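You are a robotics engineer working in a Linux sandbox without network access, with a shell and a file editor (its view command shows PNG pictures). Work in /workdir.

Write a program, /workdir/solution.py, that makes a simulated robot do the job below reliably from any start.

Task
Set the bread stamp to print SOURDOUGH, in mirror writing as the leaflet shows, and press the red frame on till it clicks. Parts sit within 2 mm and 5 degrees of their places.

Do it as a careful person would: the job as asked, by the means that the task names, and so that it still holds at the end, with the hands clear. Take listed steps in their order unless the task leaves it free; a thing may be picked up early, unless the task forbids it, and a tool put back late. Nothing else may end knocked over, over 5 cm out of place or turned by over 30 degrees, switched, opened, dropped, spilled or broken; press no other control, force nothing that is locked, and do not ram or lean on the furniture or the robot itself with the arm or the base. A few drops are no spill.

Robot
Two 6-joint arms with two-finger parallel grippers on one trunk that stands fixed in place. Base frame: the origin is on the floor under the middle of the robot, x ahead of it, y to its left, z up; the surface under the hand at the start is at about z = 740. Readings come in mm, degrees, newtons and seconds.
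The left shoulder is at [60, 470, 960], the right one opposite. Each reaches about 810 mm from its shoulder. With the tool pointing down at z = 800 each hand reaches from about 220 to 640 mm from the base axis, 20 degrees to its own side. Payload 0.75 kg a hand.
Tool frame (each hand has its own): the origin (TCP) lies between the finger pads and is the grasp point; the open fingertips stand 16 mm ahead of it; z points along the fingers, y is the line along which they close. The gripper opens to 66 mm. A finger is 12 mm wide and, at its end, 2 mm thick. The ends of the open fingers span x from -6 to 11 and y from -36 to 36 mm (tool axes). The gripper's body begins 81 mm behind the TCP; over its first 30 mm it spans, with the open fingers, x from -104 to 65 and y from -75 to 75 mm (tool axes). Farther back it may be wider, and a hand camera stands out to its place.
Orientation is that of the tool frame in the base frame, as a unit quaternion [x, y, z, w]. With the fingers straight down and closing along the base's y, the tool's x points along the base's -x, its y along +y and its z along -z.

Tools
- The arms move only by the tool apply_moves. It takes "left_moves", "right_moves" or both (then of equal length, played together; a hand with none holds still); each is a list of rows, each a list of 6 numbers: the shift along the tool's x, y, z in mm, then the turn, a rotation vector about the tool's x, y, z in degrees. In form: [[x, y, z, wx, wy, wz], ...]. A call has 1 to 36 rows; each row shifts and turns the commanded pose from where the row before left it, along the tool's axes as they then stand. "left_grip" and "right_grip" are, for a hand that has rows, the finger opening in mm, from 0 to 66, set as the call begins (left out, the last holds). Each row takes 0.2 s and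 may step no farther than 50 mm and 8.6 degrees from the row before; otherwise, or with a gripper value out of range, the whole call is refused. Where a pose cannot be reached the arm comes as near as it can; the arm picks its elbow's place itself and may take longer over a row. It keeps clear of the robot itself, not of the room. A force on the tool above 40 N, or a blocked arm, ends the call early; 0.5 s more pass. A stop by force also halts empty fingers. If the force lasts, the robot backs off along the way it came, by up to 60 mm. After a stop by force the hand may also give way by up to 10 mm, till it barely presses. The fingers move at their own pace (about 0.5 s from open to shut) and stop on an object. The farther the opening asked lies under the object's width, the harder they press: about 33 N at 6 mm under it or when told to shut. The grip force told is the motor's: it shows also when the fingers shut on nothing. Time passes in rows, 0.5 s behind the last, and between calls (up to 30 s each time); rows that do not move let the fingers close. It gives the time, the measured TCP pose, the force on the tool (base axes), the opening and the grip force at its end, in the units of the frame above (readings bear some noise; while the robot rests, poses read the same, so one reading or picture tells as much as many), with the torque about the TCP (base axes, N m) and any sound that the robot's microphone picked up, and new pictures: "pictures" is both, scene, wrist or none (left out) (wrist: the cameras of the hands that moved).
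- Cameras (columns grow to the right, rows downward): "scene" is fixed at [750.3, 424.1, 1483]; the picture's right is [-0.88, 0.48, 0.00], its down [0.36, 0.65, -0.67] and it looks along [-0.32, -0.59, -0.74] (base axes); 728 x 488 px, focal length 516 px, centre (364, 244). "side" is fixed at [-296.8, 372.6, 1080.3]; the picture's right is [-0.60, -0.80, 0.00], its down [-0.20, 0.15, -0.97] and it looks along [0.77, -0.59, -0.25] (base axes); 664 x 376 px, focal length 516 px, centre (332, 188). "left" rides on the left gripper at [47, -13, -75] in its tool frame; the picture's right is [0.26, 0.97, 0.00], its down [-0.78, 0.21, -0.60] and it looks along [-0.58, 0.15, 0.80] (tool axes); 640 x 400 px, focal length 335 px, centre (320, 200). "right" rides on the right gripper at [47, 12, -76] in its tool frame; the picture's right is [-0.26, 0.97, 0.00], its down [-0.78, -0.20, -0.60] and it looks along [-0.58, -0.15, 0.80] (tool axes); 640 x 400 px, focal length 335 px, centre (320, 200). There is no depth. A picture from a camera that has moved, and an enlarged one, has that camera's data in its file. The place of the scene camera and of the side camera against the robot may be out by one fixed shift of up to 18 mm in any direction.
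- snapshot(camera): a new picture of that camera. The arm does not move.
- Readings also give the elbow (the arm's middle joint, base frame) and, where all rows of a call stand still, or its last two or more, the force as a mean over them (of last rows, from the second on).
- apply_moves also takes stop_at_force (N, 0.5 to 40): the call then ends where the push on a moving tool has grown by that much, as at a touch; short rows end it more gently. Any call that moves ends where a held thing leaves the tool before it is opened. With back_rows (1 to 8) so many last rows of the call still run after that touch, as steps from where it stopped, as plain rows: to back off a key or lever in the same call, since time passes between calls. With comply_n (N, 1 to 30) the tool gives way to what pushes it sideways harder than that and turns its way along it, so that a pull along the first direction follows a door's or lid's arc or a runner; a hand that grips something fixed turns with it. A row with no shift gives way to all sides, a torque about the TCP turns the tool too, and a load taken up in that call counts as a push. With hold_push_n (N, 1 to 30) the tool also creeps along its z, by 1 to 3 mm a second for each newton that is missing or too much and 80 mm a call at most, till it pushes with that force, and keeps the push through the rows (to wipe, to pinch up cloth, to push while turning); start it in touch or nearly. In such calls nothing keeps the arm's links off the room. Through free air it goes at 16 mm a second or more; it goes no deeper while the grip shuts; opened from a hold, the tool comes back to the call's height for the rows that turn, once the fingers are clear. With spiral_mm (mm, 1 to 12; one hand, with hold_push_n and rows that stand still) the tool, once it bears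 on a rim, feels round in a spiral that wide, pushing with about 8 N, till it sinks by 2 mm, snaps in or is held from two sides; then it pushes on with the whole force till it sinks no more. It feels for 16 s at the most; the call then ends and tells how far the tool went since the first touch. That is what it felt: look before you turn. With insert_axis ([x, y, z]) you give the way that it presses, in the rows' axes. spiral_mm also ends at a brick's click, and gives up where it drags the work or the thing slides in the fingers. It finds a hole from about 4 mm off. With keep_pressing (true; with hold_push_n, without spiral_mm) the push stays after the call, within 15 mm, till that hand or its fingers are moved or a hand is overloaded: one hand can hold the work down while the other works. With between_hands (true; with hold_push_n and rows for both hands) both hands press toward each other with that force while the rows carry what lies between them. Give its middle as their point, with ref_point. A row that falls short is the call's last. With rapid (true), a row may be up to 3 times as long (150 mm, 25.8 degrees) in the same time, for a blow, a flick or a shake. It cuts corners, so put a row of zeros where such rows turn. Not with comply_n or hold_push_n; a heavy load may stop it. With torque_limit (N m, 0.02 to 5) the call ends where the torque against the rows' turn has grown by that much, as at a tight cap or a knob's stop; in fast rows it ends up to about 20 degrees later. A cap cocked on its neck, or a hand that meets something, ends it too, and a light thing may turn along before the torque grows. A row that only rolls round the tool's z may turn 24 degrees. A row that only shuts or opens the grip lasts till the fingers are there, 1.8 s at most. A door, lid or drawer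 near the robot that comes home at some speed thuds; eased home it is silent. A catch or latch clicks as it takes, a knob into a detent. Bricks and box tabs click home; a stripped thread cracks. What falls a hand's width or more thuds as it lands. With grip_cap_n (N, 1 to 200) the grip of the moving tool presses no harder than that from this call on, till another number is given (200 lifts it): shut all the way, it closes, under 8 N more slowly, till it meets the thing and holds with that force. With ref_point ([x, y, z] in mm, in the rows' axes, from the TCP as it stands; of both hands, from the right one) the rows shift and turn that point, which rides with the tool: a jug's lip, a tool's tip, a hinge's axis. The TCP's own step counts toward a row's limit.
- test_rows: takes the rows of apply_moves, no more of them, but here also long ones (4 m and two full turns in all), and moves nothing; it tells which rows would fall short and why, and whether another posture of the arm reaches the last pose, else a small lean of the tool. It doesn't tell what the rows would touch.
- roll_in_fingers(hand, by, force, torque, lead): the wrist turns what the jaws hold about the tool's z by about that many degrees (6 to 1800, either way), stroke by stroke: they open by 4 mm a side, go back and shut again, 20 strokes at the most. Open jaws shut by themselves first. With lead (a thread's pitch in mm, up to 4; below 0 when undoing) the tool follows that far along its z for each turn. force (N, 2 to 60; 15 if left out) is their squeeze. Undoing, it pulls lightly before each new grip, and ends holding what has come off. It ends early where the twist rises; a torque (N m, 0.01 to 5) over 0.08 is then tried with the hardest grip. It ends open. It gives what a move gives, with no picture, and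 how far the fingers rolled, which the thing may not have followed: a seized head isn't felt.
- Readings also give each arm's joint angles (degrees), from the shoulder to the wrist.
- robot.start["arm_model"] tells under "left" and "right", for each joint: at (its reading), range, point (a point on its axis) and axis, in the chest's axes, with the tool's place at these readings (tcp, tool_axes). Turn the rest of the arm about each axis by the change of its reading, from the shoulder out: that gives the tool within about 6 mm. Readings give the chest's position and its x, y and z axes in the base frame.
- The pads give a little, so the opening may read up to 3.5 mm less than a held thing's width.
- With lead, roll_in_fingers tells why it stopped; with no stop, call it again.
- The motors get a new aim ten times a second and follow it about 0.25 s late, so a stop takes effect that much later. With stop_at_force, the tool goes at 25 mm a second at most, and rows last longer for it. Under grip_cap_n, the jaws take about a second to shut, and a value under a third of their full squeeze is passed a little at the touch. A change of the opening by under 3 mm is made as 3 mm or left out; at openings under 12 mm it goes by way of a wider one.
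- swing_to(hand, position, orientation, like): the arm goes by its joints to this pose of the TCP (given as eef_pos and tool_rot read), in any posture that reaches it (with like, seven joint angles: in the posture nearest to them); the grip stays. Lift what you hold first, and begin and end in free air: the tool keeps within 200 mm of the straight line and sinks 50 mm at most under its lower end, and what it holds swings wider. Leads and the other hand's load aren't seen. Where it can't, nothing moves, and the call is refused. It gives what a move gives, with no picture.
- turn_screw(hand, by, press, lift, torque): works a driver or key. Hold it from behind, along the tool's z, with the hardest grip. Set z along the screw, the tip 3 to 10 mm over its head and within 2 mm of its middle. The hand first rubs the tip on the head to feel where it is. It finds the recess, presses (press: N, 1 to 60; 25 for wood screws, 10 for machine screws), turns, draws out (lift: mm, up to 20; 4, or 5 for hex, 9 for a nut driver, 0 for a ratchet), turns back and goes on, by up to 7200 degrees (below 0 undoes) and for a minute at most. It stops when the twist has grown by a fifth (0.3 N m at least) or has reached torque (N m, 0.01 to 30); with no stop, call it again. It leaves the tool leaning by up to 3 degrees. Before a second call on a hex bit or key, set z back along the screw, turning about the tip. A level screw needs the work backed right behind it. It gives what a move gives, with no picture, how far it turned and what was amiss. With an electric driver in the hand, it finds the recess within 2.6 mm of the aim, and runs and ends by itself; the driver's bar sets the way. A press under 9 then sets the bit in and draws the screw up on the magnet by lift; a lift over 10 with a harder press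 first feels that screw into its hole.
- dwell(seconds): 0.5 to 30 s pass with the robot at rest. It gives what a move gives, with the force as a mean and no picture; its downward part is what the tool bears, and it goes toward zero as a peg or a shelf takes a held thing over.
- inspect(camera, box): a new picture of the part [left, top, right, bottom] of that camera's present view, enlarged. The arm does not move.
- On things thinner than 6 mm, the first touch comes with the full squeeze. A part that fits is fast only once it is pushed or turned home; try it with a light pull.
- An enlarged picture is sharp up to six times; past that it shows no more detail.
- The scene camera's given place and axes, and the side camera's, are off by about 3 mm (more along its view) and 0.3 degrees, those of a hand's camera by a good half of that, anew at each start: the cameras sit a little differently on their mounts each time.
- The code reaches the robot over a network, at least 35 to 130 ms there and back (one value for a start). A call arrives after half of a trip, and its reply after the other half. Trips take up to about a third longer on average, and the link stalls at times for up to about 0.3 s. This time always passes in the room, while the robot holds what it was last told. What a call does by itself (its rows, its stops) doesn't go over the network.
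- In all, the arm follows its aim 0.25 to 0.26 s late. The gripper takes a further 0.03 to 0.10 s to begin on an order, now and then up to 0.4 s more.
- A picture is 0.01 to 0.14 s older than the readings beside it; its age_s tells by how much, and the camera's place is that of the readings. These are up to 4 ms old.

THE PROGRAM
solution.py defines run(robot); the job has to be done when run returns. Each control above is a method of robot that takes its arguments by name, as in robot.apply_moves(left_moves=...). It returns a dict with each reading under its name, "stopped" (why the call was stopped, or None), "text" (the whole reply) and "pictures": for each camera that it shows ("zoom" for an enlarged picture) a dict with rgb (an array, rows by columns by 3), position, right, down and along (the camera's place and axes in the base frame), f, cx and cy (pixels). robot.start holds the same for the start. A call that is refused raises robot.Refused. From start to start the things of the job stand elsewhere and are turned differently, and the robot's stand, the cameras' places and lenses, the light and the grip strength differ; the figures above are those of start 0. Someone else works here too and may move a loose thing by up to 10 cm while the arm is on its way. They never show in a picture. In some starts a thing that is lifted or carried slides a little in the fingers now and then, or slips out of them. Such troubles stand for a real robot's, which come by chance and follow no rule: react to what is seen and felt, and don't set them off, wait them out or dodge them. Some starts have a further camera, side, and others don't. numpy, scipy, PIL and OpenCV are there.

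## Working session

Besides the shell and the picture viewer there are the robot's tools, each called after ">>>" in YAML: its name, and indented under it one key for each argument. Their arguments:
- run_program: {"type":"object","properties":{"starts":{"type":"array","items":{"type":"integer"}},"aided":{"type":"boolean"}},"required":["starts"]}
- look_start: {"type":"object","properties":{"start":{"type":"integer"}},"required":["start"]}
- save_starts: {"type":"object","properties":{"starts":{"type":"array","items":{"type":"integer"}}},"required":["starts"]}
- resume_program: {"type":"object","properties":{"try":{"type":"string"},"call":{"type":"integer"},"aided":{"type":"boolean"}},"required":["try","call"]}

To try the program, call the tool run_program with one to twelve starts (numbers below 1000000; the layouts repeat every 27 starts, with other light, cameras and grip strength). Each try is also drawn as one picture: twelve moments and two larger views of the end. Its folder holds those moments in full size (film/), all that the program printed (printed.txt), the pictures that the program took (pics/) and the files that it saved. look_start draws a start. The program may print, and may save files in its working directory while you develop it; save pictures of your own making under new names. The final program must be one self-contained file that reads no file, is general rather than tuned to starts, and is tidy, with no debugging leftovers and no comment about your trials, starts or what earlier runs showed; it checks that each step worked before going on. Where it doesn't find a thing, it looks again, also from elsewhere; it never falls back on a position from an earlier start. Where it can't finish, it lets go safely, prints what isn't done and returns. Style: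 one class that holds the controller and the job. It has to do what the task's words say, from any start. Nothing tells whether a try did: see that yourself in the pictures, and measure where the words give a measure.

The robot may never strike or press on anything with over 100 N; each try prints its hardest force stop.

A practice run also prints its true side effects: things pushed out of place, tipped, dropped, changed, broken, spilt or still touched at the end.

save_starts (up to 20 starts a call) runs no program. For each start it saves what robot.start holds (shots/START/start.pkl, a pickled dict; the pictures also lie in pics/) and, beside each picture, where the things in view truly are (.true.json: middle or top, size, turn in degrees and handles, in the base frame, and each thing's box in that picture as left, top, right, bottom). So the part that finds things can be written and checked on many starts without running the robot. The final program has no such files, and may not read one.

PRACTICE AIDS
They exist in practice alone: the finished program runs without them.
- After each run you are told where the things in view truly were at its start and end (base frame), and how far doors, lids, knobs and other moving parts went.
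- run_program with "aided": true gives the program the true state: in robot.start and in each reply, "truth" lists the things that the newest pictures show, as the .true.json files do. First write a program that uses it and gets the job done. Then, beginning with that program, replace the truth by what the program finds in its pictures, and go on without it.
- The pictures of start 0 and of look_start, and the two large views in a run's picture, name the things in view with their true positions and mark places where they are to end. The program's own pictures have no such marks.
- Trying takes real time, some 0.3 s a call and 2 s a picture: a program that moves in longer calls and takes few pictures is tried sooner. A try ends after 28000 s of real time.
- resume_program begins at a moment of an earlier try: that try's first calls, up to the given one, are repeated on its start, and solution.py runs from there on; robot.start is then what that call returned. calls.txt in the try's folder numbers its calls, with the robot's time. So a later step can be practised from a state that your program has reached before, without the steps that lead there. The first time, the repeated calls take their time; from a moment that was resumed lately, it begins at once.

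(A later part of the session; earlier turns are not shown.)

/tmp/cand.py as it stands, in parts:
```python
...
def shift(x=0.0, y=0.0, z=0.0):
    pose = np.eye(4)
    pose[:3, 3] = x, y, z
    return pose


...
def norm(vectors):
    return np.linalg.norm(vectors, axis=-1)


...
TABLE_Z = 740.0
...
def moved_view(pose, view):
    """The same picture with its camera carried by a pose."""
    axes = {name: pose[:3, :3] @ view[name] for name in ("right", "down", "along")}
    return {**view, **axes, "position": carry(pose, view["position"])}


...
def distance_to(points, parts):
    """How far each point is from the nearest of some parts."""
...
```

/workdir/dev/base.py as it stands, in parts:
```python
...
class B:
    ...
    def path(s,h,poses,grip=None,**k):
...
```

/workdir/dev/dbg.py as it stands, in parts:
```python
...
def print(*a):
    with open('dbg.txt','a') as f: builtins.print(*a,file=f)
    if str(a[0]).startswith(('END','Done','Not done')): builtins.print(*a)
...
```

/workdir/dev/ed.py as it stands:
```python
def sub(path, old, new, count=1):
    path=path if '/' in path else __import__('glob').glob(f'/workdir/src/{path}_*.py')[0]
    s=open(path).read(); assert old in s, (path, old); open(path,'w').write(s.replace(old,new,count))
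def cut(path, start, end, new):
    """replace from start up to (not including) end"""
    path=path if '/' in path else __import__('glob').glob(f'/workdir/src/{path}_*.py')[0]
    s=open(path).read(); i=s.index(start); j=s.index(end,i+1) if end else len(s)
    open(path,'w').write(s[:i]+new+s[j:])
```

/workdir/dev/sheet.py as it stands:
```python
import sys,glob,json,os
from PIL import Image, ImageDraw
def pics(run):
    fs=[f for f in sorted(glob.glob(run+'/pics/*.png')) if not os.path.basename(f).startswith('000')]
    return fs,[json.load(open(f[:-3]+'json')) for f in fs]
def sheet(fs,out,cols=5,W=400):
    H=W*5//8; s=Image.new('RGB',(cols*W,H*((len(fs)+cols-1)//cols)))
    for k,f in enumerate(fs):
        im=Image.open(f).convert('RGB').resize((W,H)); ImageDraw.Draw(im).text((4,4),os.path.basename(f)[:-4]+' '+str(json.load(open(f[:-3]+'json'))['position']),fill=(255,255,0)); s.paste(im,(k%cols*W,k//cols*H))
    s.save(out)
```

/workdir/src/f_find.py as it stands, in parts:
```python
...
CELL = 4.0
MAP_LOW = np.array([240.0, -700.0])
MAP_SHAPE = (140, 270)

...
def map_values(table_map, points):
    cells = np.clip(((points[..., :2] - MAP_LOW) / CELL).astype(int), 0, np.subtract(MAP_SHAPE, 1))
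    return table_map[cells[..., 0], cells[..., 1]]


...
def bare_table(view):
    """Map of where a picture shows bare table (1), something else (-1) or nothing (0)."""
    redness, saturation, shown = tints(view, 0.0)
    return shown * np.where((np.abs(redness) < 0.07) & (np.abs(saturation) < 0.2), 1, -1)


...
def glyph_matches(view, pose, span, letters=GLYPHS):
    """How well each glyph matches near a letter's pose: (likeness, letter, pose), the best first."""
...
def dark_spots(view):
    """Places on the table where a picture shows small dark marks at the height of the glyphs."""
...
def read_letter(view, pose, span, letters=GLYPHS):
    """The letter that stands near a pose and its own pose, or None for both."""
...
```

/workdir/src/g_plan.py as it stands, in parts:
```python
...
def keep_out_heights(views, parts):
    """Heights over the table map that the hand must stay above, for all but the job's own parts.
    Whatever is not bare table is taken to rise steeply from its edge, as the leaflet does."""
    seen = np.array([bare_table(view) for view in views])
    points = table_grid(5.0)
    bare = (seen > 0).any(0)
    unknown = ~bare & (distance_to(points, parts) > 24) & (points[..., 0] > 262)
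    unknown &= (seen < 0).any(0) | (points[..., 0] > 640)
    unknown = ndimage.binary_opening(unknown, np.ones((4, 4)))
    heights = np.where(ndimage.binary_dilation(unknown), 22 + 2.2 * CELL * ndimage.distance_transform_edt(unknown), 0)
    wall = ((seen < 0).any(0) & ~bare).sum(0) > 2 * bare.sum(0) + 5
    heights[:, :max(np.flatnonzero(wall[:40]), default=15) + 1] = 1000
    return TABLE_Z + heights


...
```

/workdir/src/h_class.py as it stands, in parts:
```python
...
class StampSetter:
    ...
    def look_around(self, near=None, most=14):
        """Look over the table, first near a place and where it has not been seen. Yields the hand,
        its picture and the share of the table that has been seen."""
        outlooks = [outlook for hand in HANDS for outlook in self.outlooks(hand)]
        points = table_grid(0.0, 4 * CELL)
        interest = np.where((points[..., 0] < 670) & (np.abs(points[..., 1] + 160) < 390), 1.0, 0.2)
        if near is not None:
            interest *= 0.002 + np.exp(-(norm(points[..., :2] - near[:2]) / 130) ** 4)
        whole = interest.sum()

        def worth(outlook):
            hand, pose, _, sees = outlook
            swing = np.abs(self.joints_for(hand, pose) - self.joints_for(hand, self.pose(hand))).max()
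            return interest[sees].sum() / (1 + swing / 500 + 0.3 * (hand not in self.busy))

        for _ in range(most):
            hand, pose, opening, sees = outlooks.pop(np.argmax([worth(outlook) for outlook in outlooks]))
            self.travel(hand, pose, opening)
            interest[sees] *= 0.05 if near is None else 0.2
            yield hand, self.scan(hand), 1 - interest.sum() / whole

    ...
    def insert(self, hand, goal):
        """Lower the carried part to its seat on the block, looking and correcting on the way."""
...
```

View /tmp/a.png

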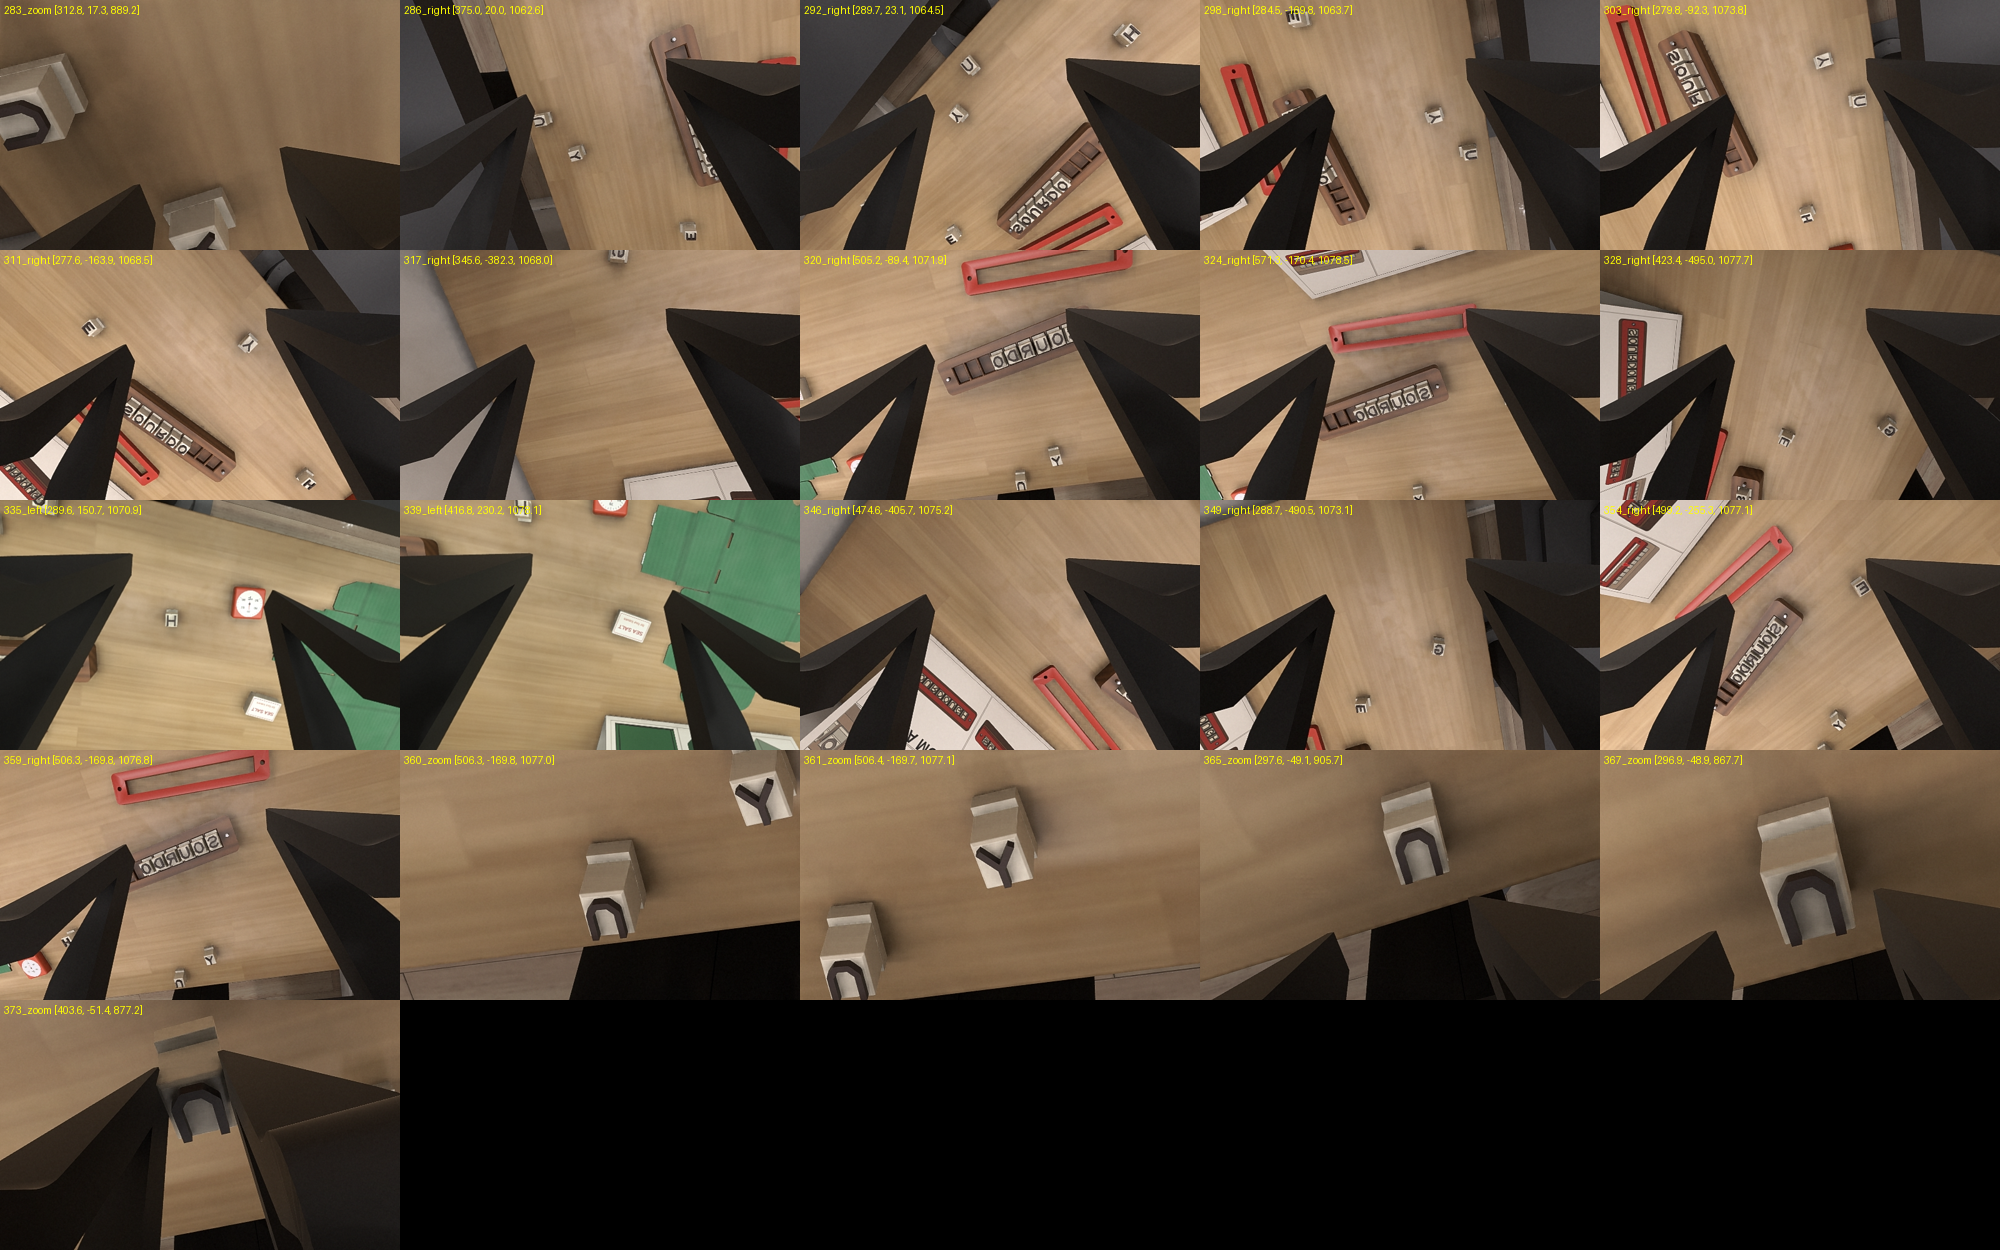

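```bash
cd /workdir && python3 - <<'E'
import sys; sys.path.insert(0,'dev')
from sheet import *
import numpy as np
def at(f,u,v,z):
    d=json.load(open(f)); ray=np.array(d['along'])+np.array(d['right'])*(u-d['cx'])/d['f']+np.array(d['down'])*(v-d['cy'])/d['f']
    return (np.array(d['position'])+ray*(z-d['position'][2])/ray[2]).round()
p='runs/044_start109/pics/'
print('U',at(p+'292_right.json',169*1.6,65*1.6,765),at(p+'298_right.json',271*1.6,154*1.6,765),at(p+'303_right.json',260*1.6,101*1.6,765),at(p+'359_right.json',179*1.6,234*1.6,765),at(p+'367_zoom.json',213*1.6,157*1.6,765))
print('Y (truly 277,-105)',at(p+'292_right.json',157*1.6,116*1.6,765),at(p+'298_right.json',235*1.6,116*1.6,765),at(p+'359_right.json',209*1.6,208*1.6,765))
fs,d=pics('runs/044_start115')
first=next(k for k in range(len(fs)) if d[k]['position'][2]<965)
a=fs[first:first+15]
fs,d=pics('runs/044_start111')
first=next(k for k in range(len(fs)) if d[k]['position'][2]<965)
k0=next(k for k in range(first,len(fs)-1) if d[k]['position'][2]<1000 and 'zoom' not in fs[k+1] and d[k+1]['position'][2]>1015)
sheet(a+fs[k0-5:k0+5],'/tmp/a.png')
E
```

```text
U [248. -46. 765.] [254. -49. 765.] [254. -45. 765.] [254. -48. 765.] [244. -40. 765.]
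Y (truly 277,-105) [ 286. -115.  765.] [ 293. -115.  765.] [ 295. -112.  765.]
```

View /tmp/a.png

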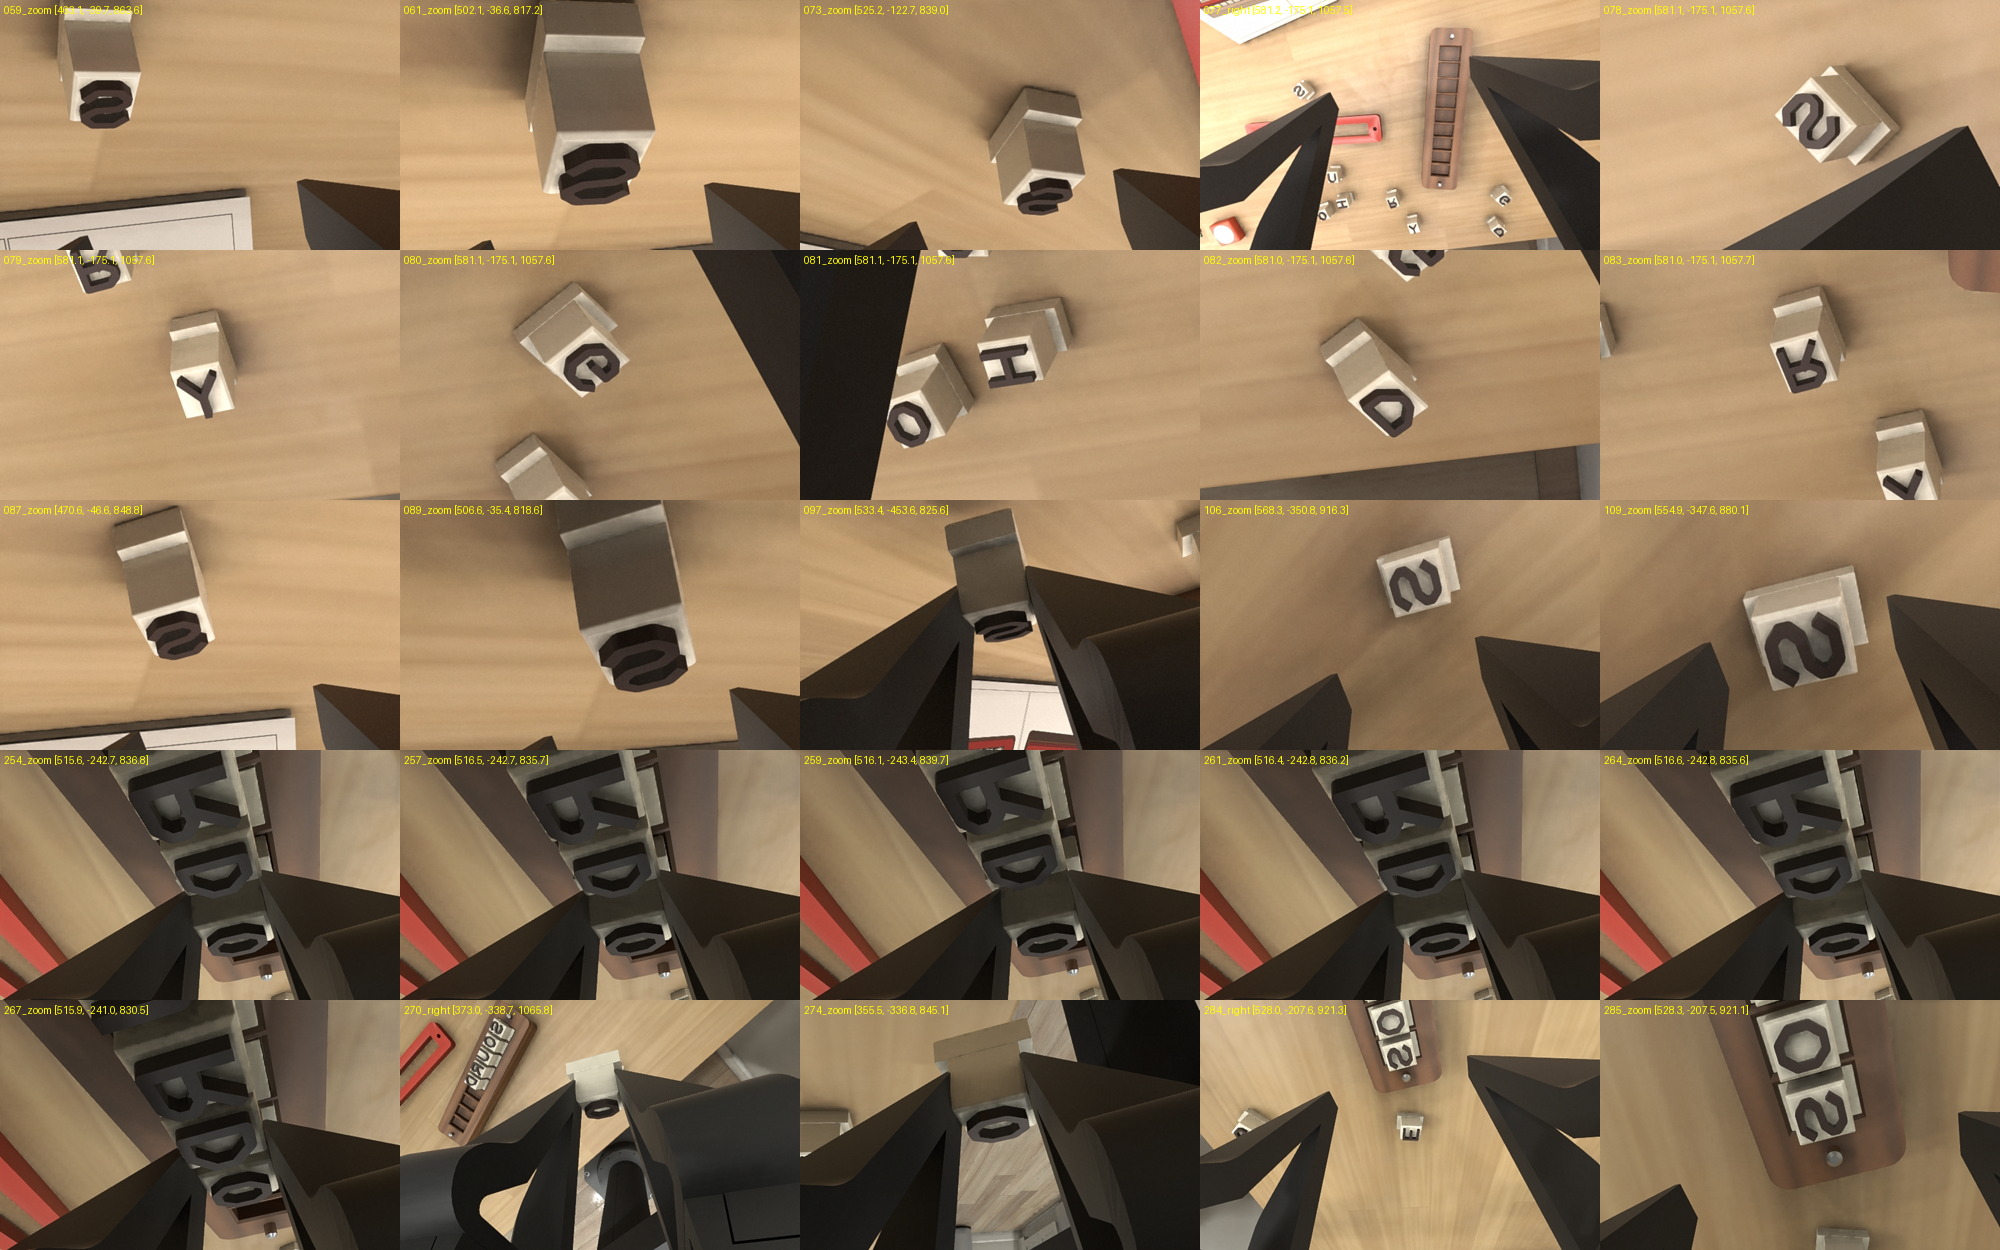

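```bash
cd /workdir && python3 - <<'E'
exec(open('dev/ed.py').read())
sub('f','''MAP_LOW = np.array([240.0, -700.0])
MAP_SHAPE = (140, 270)''','''MAP_LOW = np.array([192.0, -700.0])
MAP_SHAPE = (152, 270)''')
sub('g','''    unknown = ~bare & (distance_to(points, parts) > 24) & (points[..., 0] > 262)
''','''    covered = ~bare & (points[..., 0] > 262)        # nearer than that, the table may have ended
    unknown = covered & (distance_to(points, parts) > 24)
''')
sub('g','''    wall = ((seen < 0).any(0) & ~bare).sum(0)''','''    wall = (covered & (seen < 0).any(0)).sum(0)''')
sub('h','''np.where((points[..., 0] < 670) & (np.abs(points[..., 1] + 160) < 390), 1.0, 0.2)''','''np.where((np.abs(points[..., :2] - (455, -160)) < (215, 390)).all(-1), 1.0, 0.2)''')
E
grep -n "MAP_LOW\|MAP_SHAPE\|table_grid" src/*.py
cat > dev/t36.py <<'E'
import glob,pickle,sys,json,time,os
def load(d):
    g={'DEBUG':lambda *a:None}
    for f in sorted(glob.glob(d+'/[a-g]_*.py')): exec(compile(open(f).read(),f,'exec'),g)
    return g
old,new=load('dev/keep/src_043'),load('src'); np=old['np']
for run in sys.argv[1:]:
    views,letters,block,frame=pickle.load(open(run+'/ov.pkl','rb')); parts=letters+[p for p in (block,frame) if p]
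    a,b=old['keep_out_heights'](views,parts),new['keep_out_heights'](views,parts)[12:]
    wall=[int((h[0]>1500).sum()) for h in (a,b)]; k=max(wall)
    gd=0; sp=[0,0]
    for v in views:
        for name,h in (('block',30),('frame',0)):
            x,y=[[tuple(p[:2,3]) for p in g['slab_guesses'](v,name,h)] for g in (old,new)]
            true=(block if name=='block' else frame)['pose'][:2,3]
            gd+=any(np.hypot(*(np.array(p)-true))<40 for p in x)!=any(np.hypot(*(np.array(p)-true))<40 for p in y)
        for i,g in enumerate((old,new)):
            bare=g['ndimage'].uniform_filter((g['bare_table'](v)>=0).astype(float),17)
            sp[i]+=sum(g['glyph_matches'](v,g['shift'](*s),14)[0][0]>=0.68 for s in g['dark_spots'](v) if g['map_values'](bare,s)>0.4 and s[0]<330)
    print(run[5:],'wall',wall,'map diff',float(np.abs(a-b)[:,k:].max()),'slab guesses changed',gd,'near letters',sp,flush=True)
E
cat > dev/t37.py <<'E'
exec(open('/workdir/dev/t31.py').read().split("if __name__")[0])
from PIL import Image
def picture(f):
    v={k:(np.array(x) if isinstance(x,list) else x) for k,x in json.load(open(f+'.json')).items()}
    v['rgb']=np.array(Image.open(f+'.png').convert('RGB')); v['fingers']=[]; v['clear']=np.ones(v['rgb'].shape[:2],np.uint8); return v
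for n,u,w in (('059',106,102),('061',199,172),('073',245,195),('087',178,135),('089',245,155)):
    v=picture(f'runs/044_start115/pics/{n}_zoom')
    ray=v['along']+v['right']*(u*1.6-v['cx'])/v['f']+v['down']*(w*1.6-v['cy'])/v['f']; p=v['position']+ray*(TABLE_Z+25-v['position'][2])/ray[2]
    name,pose=read_letter(v,shift(p[0],p[1],TABLE_Z),10,'S')
    print(n,'slant',np.degrees(np.arccos(-ray[2]/norm(ray))).round(),name,[(m[1],round(float(m[0]),2)) for m in glyph_matches(v,shift(p[0],p[1],TABLE_Z),10)[:4]],pose is not None and read_letter(v,pose,3)[0])
for n in ('292','298','303','286','320'):
    v=picture(f'runs/044_start109/pics/{n}_right'); v=moved_view(shift(-13,8),v)
    bare=ndimage.uniform_filter((bare_table(v)>=0).astype(float),17)
    print(n,[(m[1],round(float(m[0]),2),m[2][:2,3].round().tolist(),round(float(map_values(bare,s)),2)) for s in dark_spots(v) if s[0]<310 for m in glyph_matches(v,shift(*s),14)[:1] if m[0]>0.6])
E
export OMP_NUM_THREADS=1 OPENBLAS_NUM_THREADS=1
python3 dev/t37.py
(timeout 520 python3 dev/t36.py runs/040_* runs/036_start7[0-4] > /tmp/p1.txt 2>&1 &
timeout 520 python3 dev/t36.py runs/041_* runs/036_start69 runs/036_start7[5-9] runs/036_start80 > /tmp/p2.txt 2>&1; wait); cat /tmp/p1.txt /tmp/p2.txt
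```

```text
src/f_find.py:5:MAP_LOW = np.array([192.0, -700.0])
src/f_find.py:6:MAP_SHAPE = (152, 270)
src/f_find.py:9:def table_grid(height, step=CELL):
src/f_find.py:11:    cells = np.indices(np.multiply(MAP_SHAPE, CELL / step).astype(int)).transpose(1, 2, 0)
src/f_find.py:12:    return np.dstack([MAP_LOW + (cells + 0.5) * step, np.full(cells.shape[:2], TABLE_Z + height)])
src/f_find.py:16:    cells = np.clip(((points[..., :2] - MAP_LOW) / CELL).astype(int), 0, np.subtract(MAP_SHAPE, 1))
src/f_find.py:45:    points = table_grid(height)
src/f_find.py:71:    best = np.full(MAP_SHAPE, -np.inf)
src/f_find.py:72:    angles = np.zeros(MAP_SHAPE)
src/f_find.py:84:    return [shift(*table_grid(height)[cell]) @ turn(z=angles[cell]) for cell in peaks]
src/f_find.py:92:    bars = [cv2.minAreaRect(np.float32(table_grid(0.0)[red & (labels == k + 1), :2])) for k in range(count)]
src/f_find.py:144:    points = table_grid(GLYPH_TOP - 1.3, 1.0)
src/f_find.py:150:    return table_grid(0.0)[peaks & ndimage.binary_erosion(shown)]
src/g_plan.py:100:    points = table_grid(5.0)
src/h_class.py:30:        self.keep_out = np.full(MAP_SHAPE, TABLE_Z)
src/h_class.py:225:        points = table_grid(GLYPH_TOP, 4 * CELL)
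src/h_class.py:235:        points = table_grid(0.0, 4 * CELL)
src/h_class.py:407:        spots = table_grid(0.0, 6 * CELL).reshape(-1, 3)
059 slant 50.0 S [('S', 0.65), ('G', 0.62), ('O', 0.52), ('E', 0.5)] S
061 slant 58.0 S [('S', 0.63), ('G', 0.62), ('O', 0.53), ('E', 0.5)] S
073 slant 64.0 S [('G', 0.53), ('S', 0.52), ('Y', 0.51), ('R', 0.49)] S
087 slant 54.0 S [('S', 0.65), ('G', 0.6), ('E', 0.52), ('O', 0.51)] S
089 slant 56.0 S [('S', 0.66), ('G', 0.61), ('E', 0.54), ('O', 0.52)] S
292 [('U', 0.89, [234.0, -40.0], 0.89), ('Y', 0.91, [272.0, -108.0], 0.88)]
298 [('U', 0.87, [240.0, -40.0], 0.91), ('Y', 0.87, [280.0, -104.0], 0.9)]
303 [('Y', 0.62, [202.0, -112.0], 0.69), ('U', 0.92, [241.0, -36.0], 0.89), ('Y', 0.87, [280.0, -104.0], 0.89)]
286 [('U', 0.8, [234.0, -37.0], 0.89), ('Y', 0.85, [271.0, -104.0], 0.9)]
320 [('U', 0.84, [241.0, -35.0], 0.93), ('Y', 0.81, [276.0, -100.0], 0.92)]
040_start81 wall [17, 17] map diff 0.0 slab guesses changed 0 near letters [np.int64(8), np.int64(8)]
040_start82 wall [17, 17] map diff 0.0 slab guesses changed 0 near letters [np.int64(9), np.int64(9)]
040_start83 wall [17, 17] map diff 0.0 slab guesses changed 0 near letters [np.int64(5), np.int64(5)]
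040_start84 wall [5, 5] map diff 0.0 slab guesses changed 0 near letters [np.int64(2), np.int64(2)]
040_start85 wall [16, 16] map diff 0.0 slab guesses changed 0 near letters [np.int64(5), np.int64(5)]
040_start86 wall [13, 13] map diff 0.0 slab guesses changed 0 near letters [np.int64(2), np.int64(2)]
040_start87 wall [13, 13] map diff 0.0 slab guesses changed 0 near letters [np.int64(5), np.int64(5)]
040_start88 wall [17, 16] map diff 0.0 slab guesses changed 0 near letters [np.int64(4), np.int64(4)]
040_start89 wall [13, 13] map diff 0.0 slab guesses changed 0 near letters [np.int64(6), np.int64(6)]
040_start90 wall [13, 13] map diff 0.0 slab guesses changed 0 near letters [np.int64(4), np.int64(4)]
040_start91 wall [3, 3] map diff 0.0 slab guesses changed 0 near letters [np.int64(2), np.int64(2)]
040_start92 wall [16, 16] map diff 0.0 slab guesses changed 0 near letters [np.int64(4), np.int64(4)]
036_start70 wall [16, 16] map diff 0.0 slab guesses changed 0 near letters [np.int64(4), np.int64(4)]
036_start71 wall [17, 17] map diff 0.0 slab guesses changed 0 near letters [np.int64(5), np.int64(5)]
036_start72 wall [16, 16] map diff 0.0 slab guesses changed 0 near letters [np.int64(2), np.int64(2)]
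036_start73 wall [5, 5] map diff 0.0 slab guesses changed 0 near letters [np.int64(7), np.int64(7)]
041_start100 wall [4, 4] map diff 0.0 slab guesses changed 0 near letters [np.int64(11), np.int64(11)]
041_start101 wall [5, 5] map diff 0.0 slab guesses changed 0 near letters [np.int64(3), np.int64(3)]
041_start102 wall [17, 17] map diff 0.0 slab guesses changed 0 near letters [np.int64(4), np.int64(4)]
041_start93 wall [14, 14] map diff 0.0 slab guesses changed 0 near letters [np.int64(2), np.int64(2)]
041_start94 wall [16, 16] map diff 0.0 slab guesses changed 0 near letters [np.int64(5), np.int64(5)]
041_start95 wall [16, 16] map diff 0.0 slab guesses changed 0 near letters [np.int64(6), np.int64(6)]
041_start96 wall [2, 2] map diff 0.0 slab guesses changed 0 near letters [np.int64(3), np.int64(3)]
041_start97 wall [16, 16] map diff 0.0 slab guesses changed 0 near letters [np.int64(1), np.int64(1)]
041_start98 wall [16, 16] map diff 0.0 slab guesses changed 0 near letters [np.int64(3), np.int64(3)]
041_start99 wall [16, 16] map diff 0.0 slab guesses changed 0 near letters [np.int64(2), np.int64(2)]
036_start69 wall [1, 1] map diff 0.0 slab guesses changed 0 near letters [np.int64(5), np.int64(5)]
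036_start75 wall [17, 17] map diff 0.0 slab guesses changed 0 near letters [np.int64(4), np.int64(4)]
036_start76 wall [16, 16] map diff 0.0 slab guesses changed 0 near letters [np.int64(2), np.int64(2)]
036_start77 wall [3, 3] map diff 0.0 slab guesses changed 0 near letters [np.int64(0), np.int64(0)]
036_start78 wall [3, 3] map diff 0.0 slab guesses changed 0 near letters [np.int64(10), np.int64(10)]
036_start79 wall [5, 5] map diff 0.0 slab guesses changed 0 near letters [np.int64(14), np.int64(14)]
036_start80 wall [16, 16] map diff 0.0 slab guesses changed 0 near letters [np.int64(7), np.int64(7)]
```

```bash
cd /workdir && python3 dev/final.py && python3 -c "import solution" && cp solution.py dev/keep/final_045.py && cp -r src dev/keep/src_045 && diff dev/keep/final_043.py solution.py
```

```text
unused ['run', '__init__']
1749 lines
634,635c634,635
< MAP_LOW = np.array([240.0, -700.0])
< MAP_SHAPE = (140, 270)
---
> MAP_LOW = np.array([192.0, -700.0])
> MAP_SHAPE = (152, 270)
907c907,908
<     unknown = ~bare & (distance_to(points, parts) > 24) & (points[..., 0] > 262)
---
>     covered = ~bare & (points[..., 0] > 262)        # nearer than that, the table may have ended
>     unknown = covered & (distance_to(points, parts) > 24)
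911c912
<     wall = ((seen < 0).any(0) & ~bare).sum(0) > 2 * bare.sum(0) + 5
---
>     wall = (covered & (seen < 0).any(0)).sum(0) > 2 * bare.sum(0) + 5
1156c1157
<         interest = np.where((points[..., 0] < 670) & (np.abs(points[..., 1] + 160) < 390), 1.0, 0.2)
---
>         interest = np.where((np.abs(points[..., :2] - (455, -160)) < (215, 390)).all(-1), 1.0, 0.2)
```

>>> run_program:
  starts: [124,125,127,128,136,144,147,150,153,157,158,160]

```text
start 124: the program ran to its end; ended at 643 s after 436 calls; force stops 0; side effects: none; picture: runs/045_start124/film.png
truly, at the start (base frame, mm): bread stamp block middle [464.0, -131.0, 758.0], turned -91.0 degrees; letter s block middle [568.0, 25.0, 753.0], turned -173.0 degrees; letter o block middle [397.0, 99.0, 753.0], turned -19.0 degrees; letter u block middle [505.0, -340.0, 753.0], turned -42.0 degrees; letter r block middle [315.0, 33.0, 753.0], turned 20.0 degrees; letter d block middle [430.0, -354.0, 753.0], turned 62.0 degrees; letter o block middle [444.0, 41.0, 753.0], turned 103.0 degrees; letter u block middle [357.0, -30.0, 753.0], turned -64.0 degrees; letter g block middle [343.0, -168.0, 753.0], turned -111.0 degrees; letter h block middle [521.0, 188.0, 753.0], turned -129.0 degrees; stamp frame middle [602.0, -164.0, 745.0], turned 83.0 degrees; thermometer middle [362.0, 255.0, 748.0], turned -82.0 degrees; letter y block middle [327.0, -105.0, 753.0], turned -85.0 degrees; letter e block middle [482.0, -285.0, 753.0], turned -98.0 degrees; green mailer right inner wall middle [402.0, 353.0, 741.0], turned to 0.0 degrees (shut 90.0, open 0.0); green mailer right wall top middle [402.0, 385.0, 741.0], turned to 0.0 degrees (shut 90.0, open 0.0)
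truly, at the end (base frame, mm): bread stamp block middle [468.0, -126.0, 758.0], turned -92.0 degrees; letter s block middle [465.0, -210.0, 774.0], turned 88.0 degrees; letter o block middle [466.0, -189.0, 774.0], turned -91.0 degrees; letter u block middle [467.0, -168.0, 774.0], turned -92.0 degrees; letter r block middle [467.0, -147.0, 774.0], turned -92.0 degrees; letter d block middle [468.0, -126.0, 774.0], turned -92.0 degrees; letter o block middle [468.0, -105.0, 774.0], turned -92.0 degrees; letter u block middle [469.0, -84.0, 774.0], turned -92.0 degrees; letter g block middle [470.0, -63.0, 774.0], turned -92.0 degrees; letter h block middle [470.0, -42.0, 774.0], turned -92.0 degrees; stamp frame middle [468.0, -126.0, 774.0], turned 88.0 degrees; green mailer right front ear middle [320.0, 426.0, 741.0], turned to -0.0 degrees (shut 90.0, open 0.0); green mailer right outer wall middle [402.0, 417.0, 741.0], turned to -0.0 degrees (shut 90.0, open 0.0); green mailer right wall top middle [402.0, 385.0, 741.0], turned to 0.0 degrees (shut 90.0, open 0.0); green mailer right inner wall middle [402.0, 353.0, 741.0], turned to 0.0 degrees (shut 90.0, open 0.0); green mailer front wall middle [319.0, 540.0, 741.0], turned to 0.0 degrees (shut 90.0, open 0.0)
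truly, parts that move: green mailer right inner wall turns from 90 (shut) to 0 (open) degrees: 0 at the start, 0 to 0 on the way, 0 at the end; green mailer right wall top turns from 90 (shut) to 0 (open) degrees: 0 at the start, 0 to 0 on the way, 0 at the end; green mailer right front ear turns from 90 (shut) to 0 (open) degrees: -0 at the start, -0 to -0 on the way, -0 at the end; green mailer right outer wall turns from 90 (shut) to 0 (open) degrees: -0 at the start, -0 to -0 on the way, -0 at the end; green mailer front wall turns from 90 (shut) to 0 (open) degrees: 0 at the start, 0 to 0 on the way, 0 at the end; green mailer right back ear turns from 90 (shut) to 0 (open) degrees: 0 at the start, 0 to 0 on the way, 0 at the end
Done: the stamp prints SOURDOUGH, and the frame has clicked home.

start 125: the program ran to its end; ended at 584 s after 385 calls; force stops 0; side effects: none; picture: runs/045_start125/film.png
truly, at the start (base frame, mm): bread stamp block middle [462.0, -66.0, 758.0], turned -97.0 degrees; letter s block middle [363.0, -60.0, 753.0], turned -144.0 degrees; letter o block middle [360.0, -13.0, 753.0], turned -13.0 degrees; letter u block middle [300.0, -46.0, 753.0], turned -19.0 degrees; letter r block middle [413.0, 115.0, 753.0], turned -154.0 degrees; letter d block middle [434.0, -320.0, 753.0], turned 143.0 degrees; letter o block middle [331.0, 65.0, 753.0], turned -114.0 degrees; letter u block middle [321.0, 170.0, 753.0], turned 92.0 degrees; letter g block middle [403.0, -381.0, 753.0], turned 70.0 degrees; letter h block middle [376.0, -141.0, 753.0], turned -162.0 degrees; stamp frame middle [575.0, -128.0, 745.0], turned 82.0 degrees; letter e block middle [482.0, -285.0, 753.0], turned -98.0 degrees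; letter y block middle [327.0, -105.0, 753.0], turned -85.0 degrees; thermometer middle [362.0, 255.0, 748.0], turned -82.0 degrees; green mailer right inner wall middle [402.0, 353.0, 741.0], turned to 0.0 degrees (shut 90.0, open 0.0)
truly, at the end (base frame, mm): bread stamp block middle [463.0, -64.0, 758.0], turned -96.0 degrees; letter s block middle [455.0, -147.0, 774.0], turned 85.0 degrees; letter o block middle [457.0, -127.0, 774.0], turned 84.0 degrees; letter u block middle [459.0, -106.0, 774.0], turned -96.0 degrees; letter r block middle [461.0, -85.0, 774.0], turned -96.0 degrees; letter d block middle [463.0, -64.0, 774.0], turned -96.0 degrees; letter o block middle [465.0, -43.0, 774.0], turned -96.0 degrees; letter u block middle [467.0, -22.0, 774.0], turned -95.0 degrees; letter g block middle [469.0, -1.0, 774.0], turned -96.0 degrees; letter h block middle [471.0, 20.0, 774.0], turned 85.0 degrees; stamp frame middle [463.0, -64.0, 774.0], turned 84.0 degrees; green mailer right front ear middle [320.0, 426.0, 741.0], turned to -0.0 degrees (shut 90.0, open 0.0); green mailer right outer wall middle [402.0, 417.0, 741.0], turned to -0.0 degrees (shut 90.0, open 0.0); green mailer right wall top middle [402.0, 385.0, 741.0], turned to 0.0 degrees (shut 90.0, open 0.0); green mailer right inner wall middle [402.0, 353.0, 741.0], turned to 0.0 degrees (shut 90.0, open 0.0); green mailer front wall middle [319.0, 540.0, 741.0], turned to 0.0 degrees (shut 90.0, open 0.0)
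truly, parts that move: green mailer right inner wall turns from 90 (shut) to 0 (open) degrees: 0 at the start, 0 to 0 on the way, 0 at the end; green mailer right front ear turns from 90 (shut) to 0 (open) degrees: -0 at the start, -0 to -0 on the way, -0 at the end; green mailer right outer wall turns from 90 (shut) to 0 (open) degrees: -0 at the start, -0 to -0 on the way, -0 at the end; green mailer right wall top turns from 90 (shut) to 0 (open) degrees: 0 at the start, 0 to 0 on the way, 0 at the end; green mailer front wall turns from 90 (shut) to 0 (open) degrees: 0 at the start, 0 to 0 on the way, 0 at the end
Done: the stamp prints SOURDOUGH, and the frame has clicked home.

start 127: the program ran to its end; ended at 739 s after 459 calls; force stops 0; side effects: none; picture: runs/045_start127/film.png
truly, at the start (base frame, mm): bread stamp block middle [415.0, -188.0, 758.0], turned -91.0 degrees; letter s block middle [290.0, 6.0, 753.0], turned -4.0 degrees; letter o block middle [318.0, -44.0, 753.0], turned -10.0 degrees; letter u block middle [391.0, -496.0, 753.0], turned 105.0 degrees; letter r block middle [433.0, 23.0, 753.0], turned -37.0 degrees; letter d block middle [335.0, -428.0, 753.0], turned -133.0 degrees; letter o block middle [353.0, 68.0, 753.0], turned -31.0 degrees; letter u block middle [533.0, 27.0, 753.0], turned -4.0 degrees; letter g block middle [321.0, -203.0, 753.0], turned 91.0 degrees; letter h block middle [423.0, -29.0, 753.0], turned -56.0 degrees; stamp frame middle [530.0, -168.0, 745.0], turned 85.0 degrees; letter e block middle [432.0, -335.0, 753.0], turned -98.0 degrees; thermometer middle [312.0, 205.0, 748.0], turned -82.0 degrees; letter y block middle [277.0, -155.0, 753.0], turned -85.0 degrees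; green mailer right inner wall middle [352.0, 303.0, 741.0], turned to 0.0 degrees (shut 90.0, open 0.0); bread stamp leaflet middle [732.0, -133.0, 873.0], turned -87.0 degrees
truly, at the end (base frame, mm): bread stamp block middle [420.0, -186.0, 758.0], turned -93.0 degrees; letter s block middle [416.0, -270.0, 774.0], turned -93.0 degrees; letter o block middle [417.0, -249.0, 774.0], turned 87.0 degrees; letter u block middle [418.0, -228.0, 774.0], turned -93.0 degrees; letter r block middle [419.0, -207.0, 774.0], turned -93.0 degrees; letter d block middle [420.0, -186.0, 774.0], turned -93.0 degrees; letter o block middle [421.0, -165.0, 774.0], turned 88.0 degrees; letter u block middle [422.0, -144.0, 774.0], turned -93.0 degrees; letter g block middle [423.0, -123.0, 774.0], turned -93.0 degrees; letter h block middle [424.0, -102.0, 774.0], turned 87.0 degrees; stamp frame middle [420.0, -186.0, 774.0], turned -93.0 degrees; green mailer right outer wall middle [352.0, 367.0, 741.0], turned to -0.0 degrees (shut 90.0, open 0.0); green mailer right front ear middle [270.0, 376.0, 741.0], turned to -0.0 degrees (shut 90.0, open 0.0); green mailer middle [352.0, 490.0, 741.0], turned -90.0 degrees; green mailer right wall top middle [352.0, 335.0, 741.0], turned to 0.0 degrees (shut 90.0, open 0.0); green mailer front wall middle [269.0, 490.0, 741.0], turned to 0.0 degrees (shut 90.0, open 0.0)
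truly, parts that move: green mailer right inner wall turns from 90 (shut) to 0 (open) degrees: 0 at the start, 0 to 0 on the way, 0 at the end; green mailer right outer wall turns from 90 (shut) to 0 (open) degrees: -0 at the start, -0 to -0 on the way, -0 at the end; green mailer right front ear turns from 90 (shut) to 0 (open) degrees: -0 at the start, -0 to -0 on the way, -0 at the end; green mailer right wall top turns from 90 (shut) to 0 (open) degrees: 0 at the start, 0 to 0 on the way, 0 at the end; green mailer front wall turns from 90 (shut) to 0 (open) degrees: 0 at the start, 0 to 0 on the way, 0 at the end; green mailer right back ear turns from 90 (shut) to 0 (open) degrees: 0 at the start, 0 to 0 on the way, 0 at the end
Setback: the R is not where it was
Setback: the right arm was stopped: stopped in row 6 (right hand): the held thing left the tool; the commanded pose is now the measured one
Setback: the frame is not in the fingers
Done: the stamp prints SOURDOUGH, and the frame has clicked home.

start 128: the program ran to its end; ended at 569 s after 391 calls; force stops 0; side effects: none; picture: runs/045_start128/film.png
truly, at the start (base frame, mm): bread stamp block middle [467.0, -144.0, 758.0], turned -93.0 degrees; letter s block middle [382.0, -84.0, 753.0], turned -155.0 degrees; letter o block middle [407.0, -393.0, 753.0], turned -68.0 degrees; letter u block middle [397.0, -323.0, 753.0], turned 37.0 degrees; letter r block middle [325.0, 48.0, 753.0], turned 117.0 degrees; letter d block middle [338.0, -60.0, 753.0], turned -62.0 degrees; letter o block middle [448.0, 104.0, 753.0], turned 21.0 degrees; letter u block middle [385.0, -184.0, 753.0], turned -96.0 degrees; letter g block middle [303.0, -244.0, 753.0], turned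 -36.0 degrees; letter h block middle [584.0, -72.0, 753.0], turned 144.0 degrees; stamp frame middle [592.0, -259.0, 745.0], turned 94.0 degrees; letter y block middle [327.0, -155.0, 753.0], turned -85.0 degrees; thermometer middle [362.0, 205.0, 748.0], turned -82.0 degrees; letter e block middle [482.0, -335.0, 753.0], turned -98.0 degrees; green mailer right inner wall middle [402.0, 303.0, 741.0], turned to 0.0 degrees (shut 90.0, open 0.0); salt box middle [537.0, 280.0, 748.0], turned -98.0 degrees
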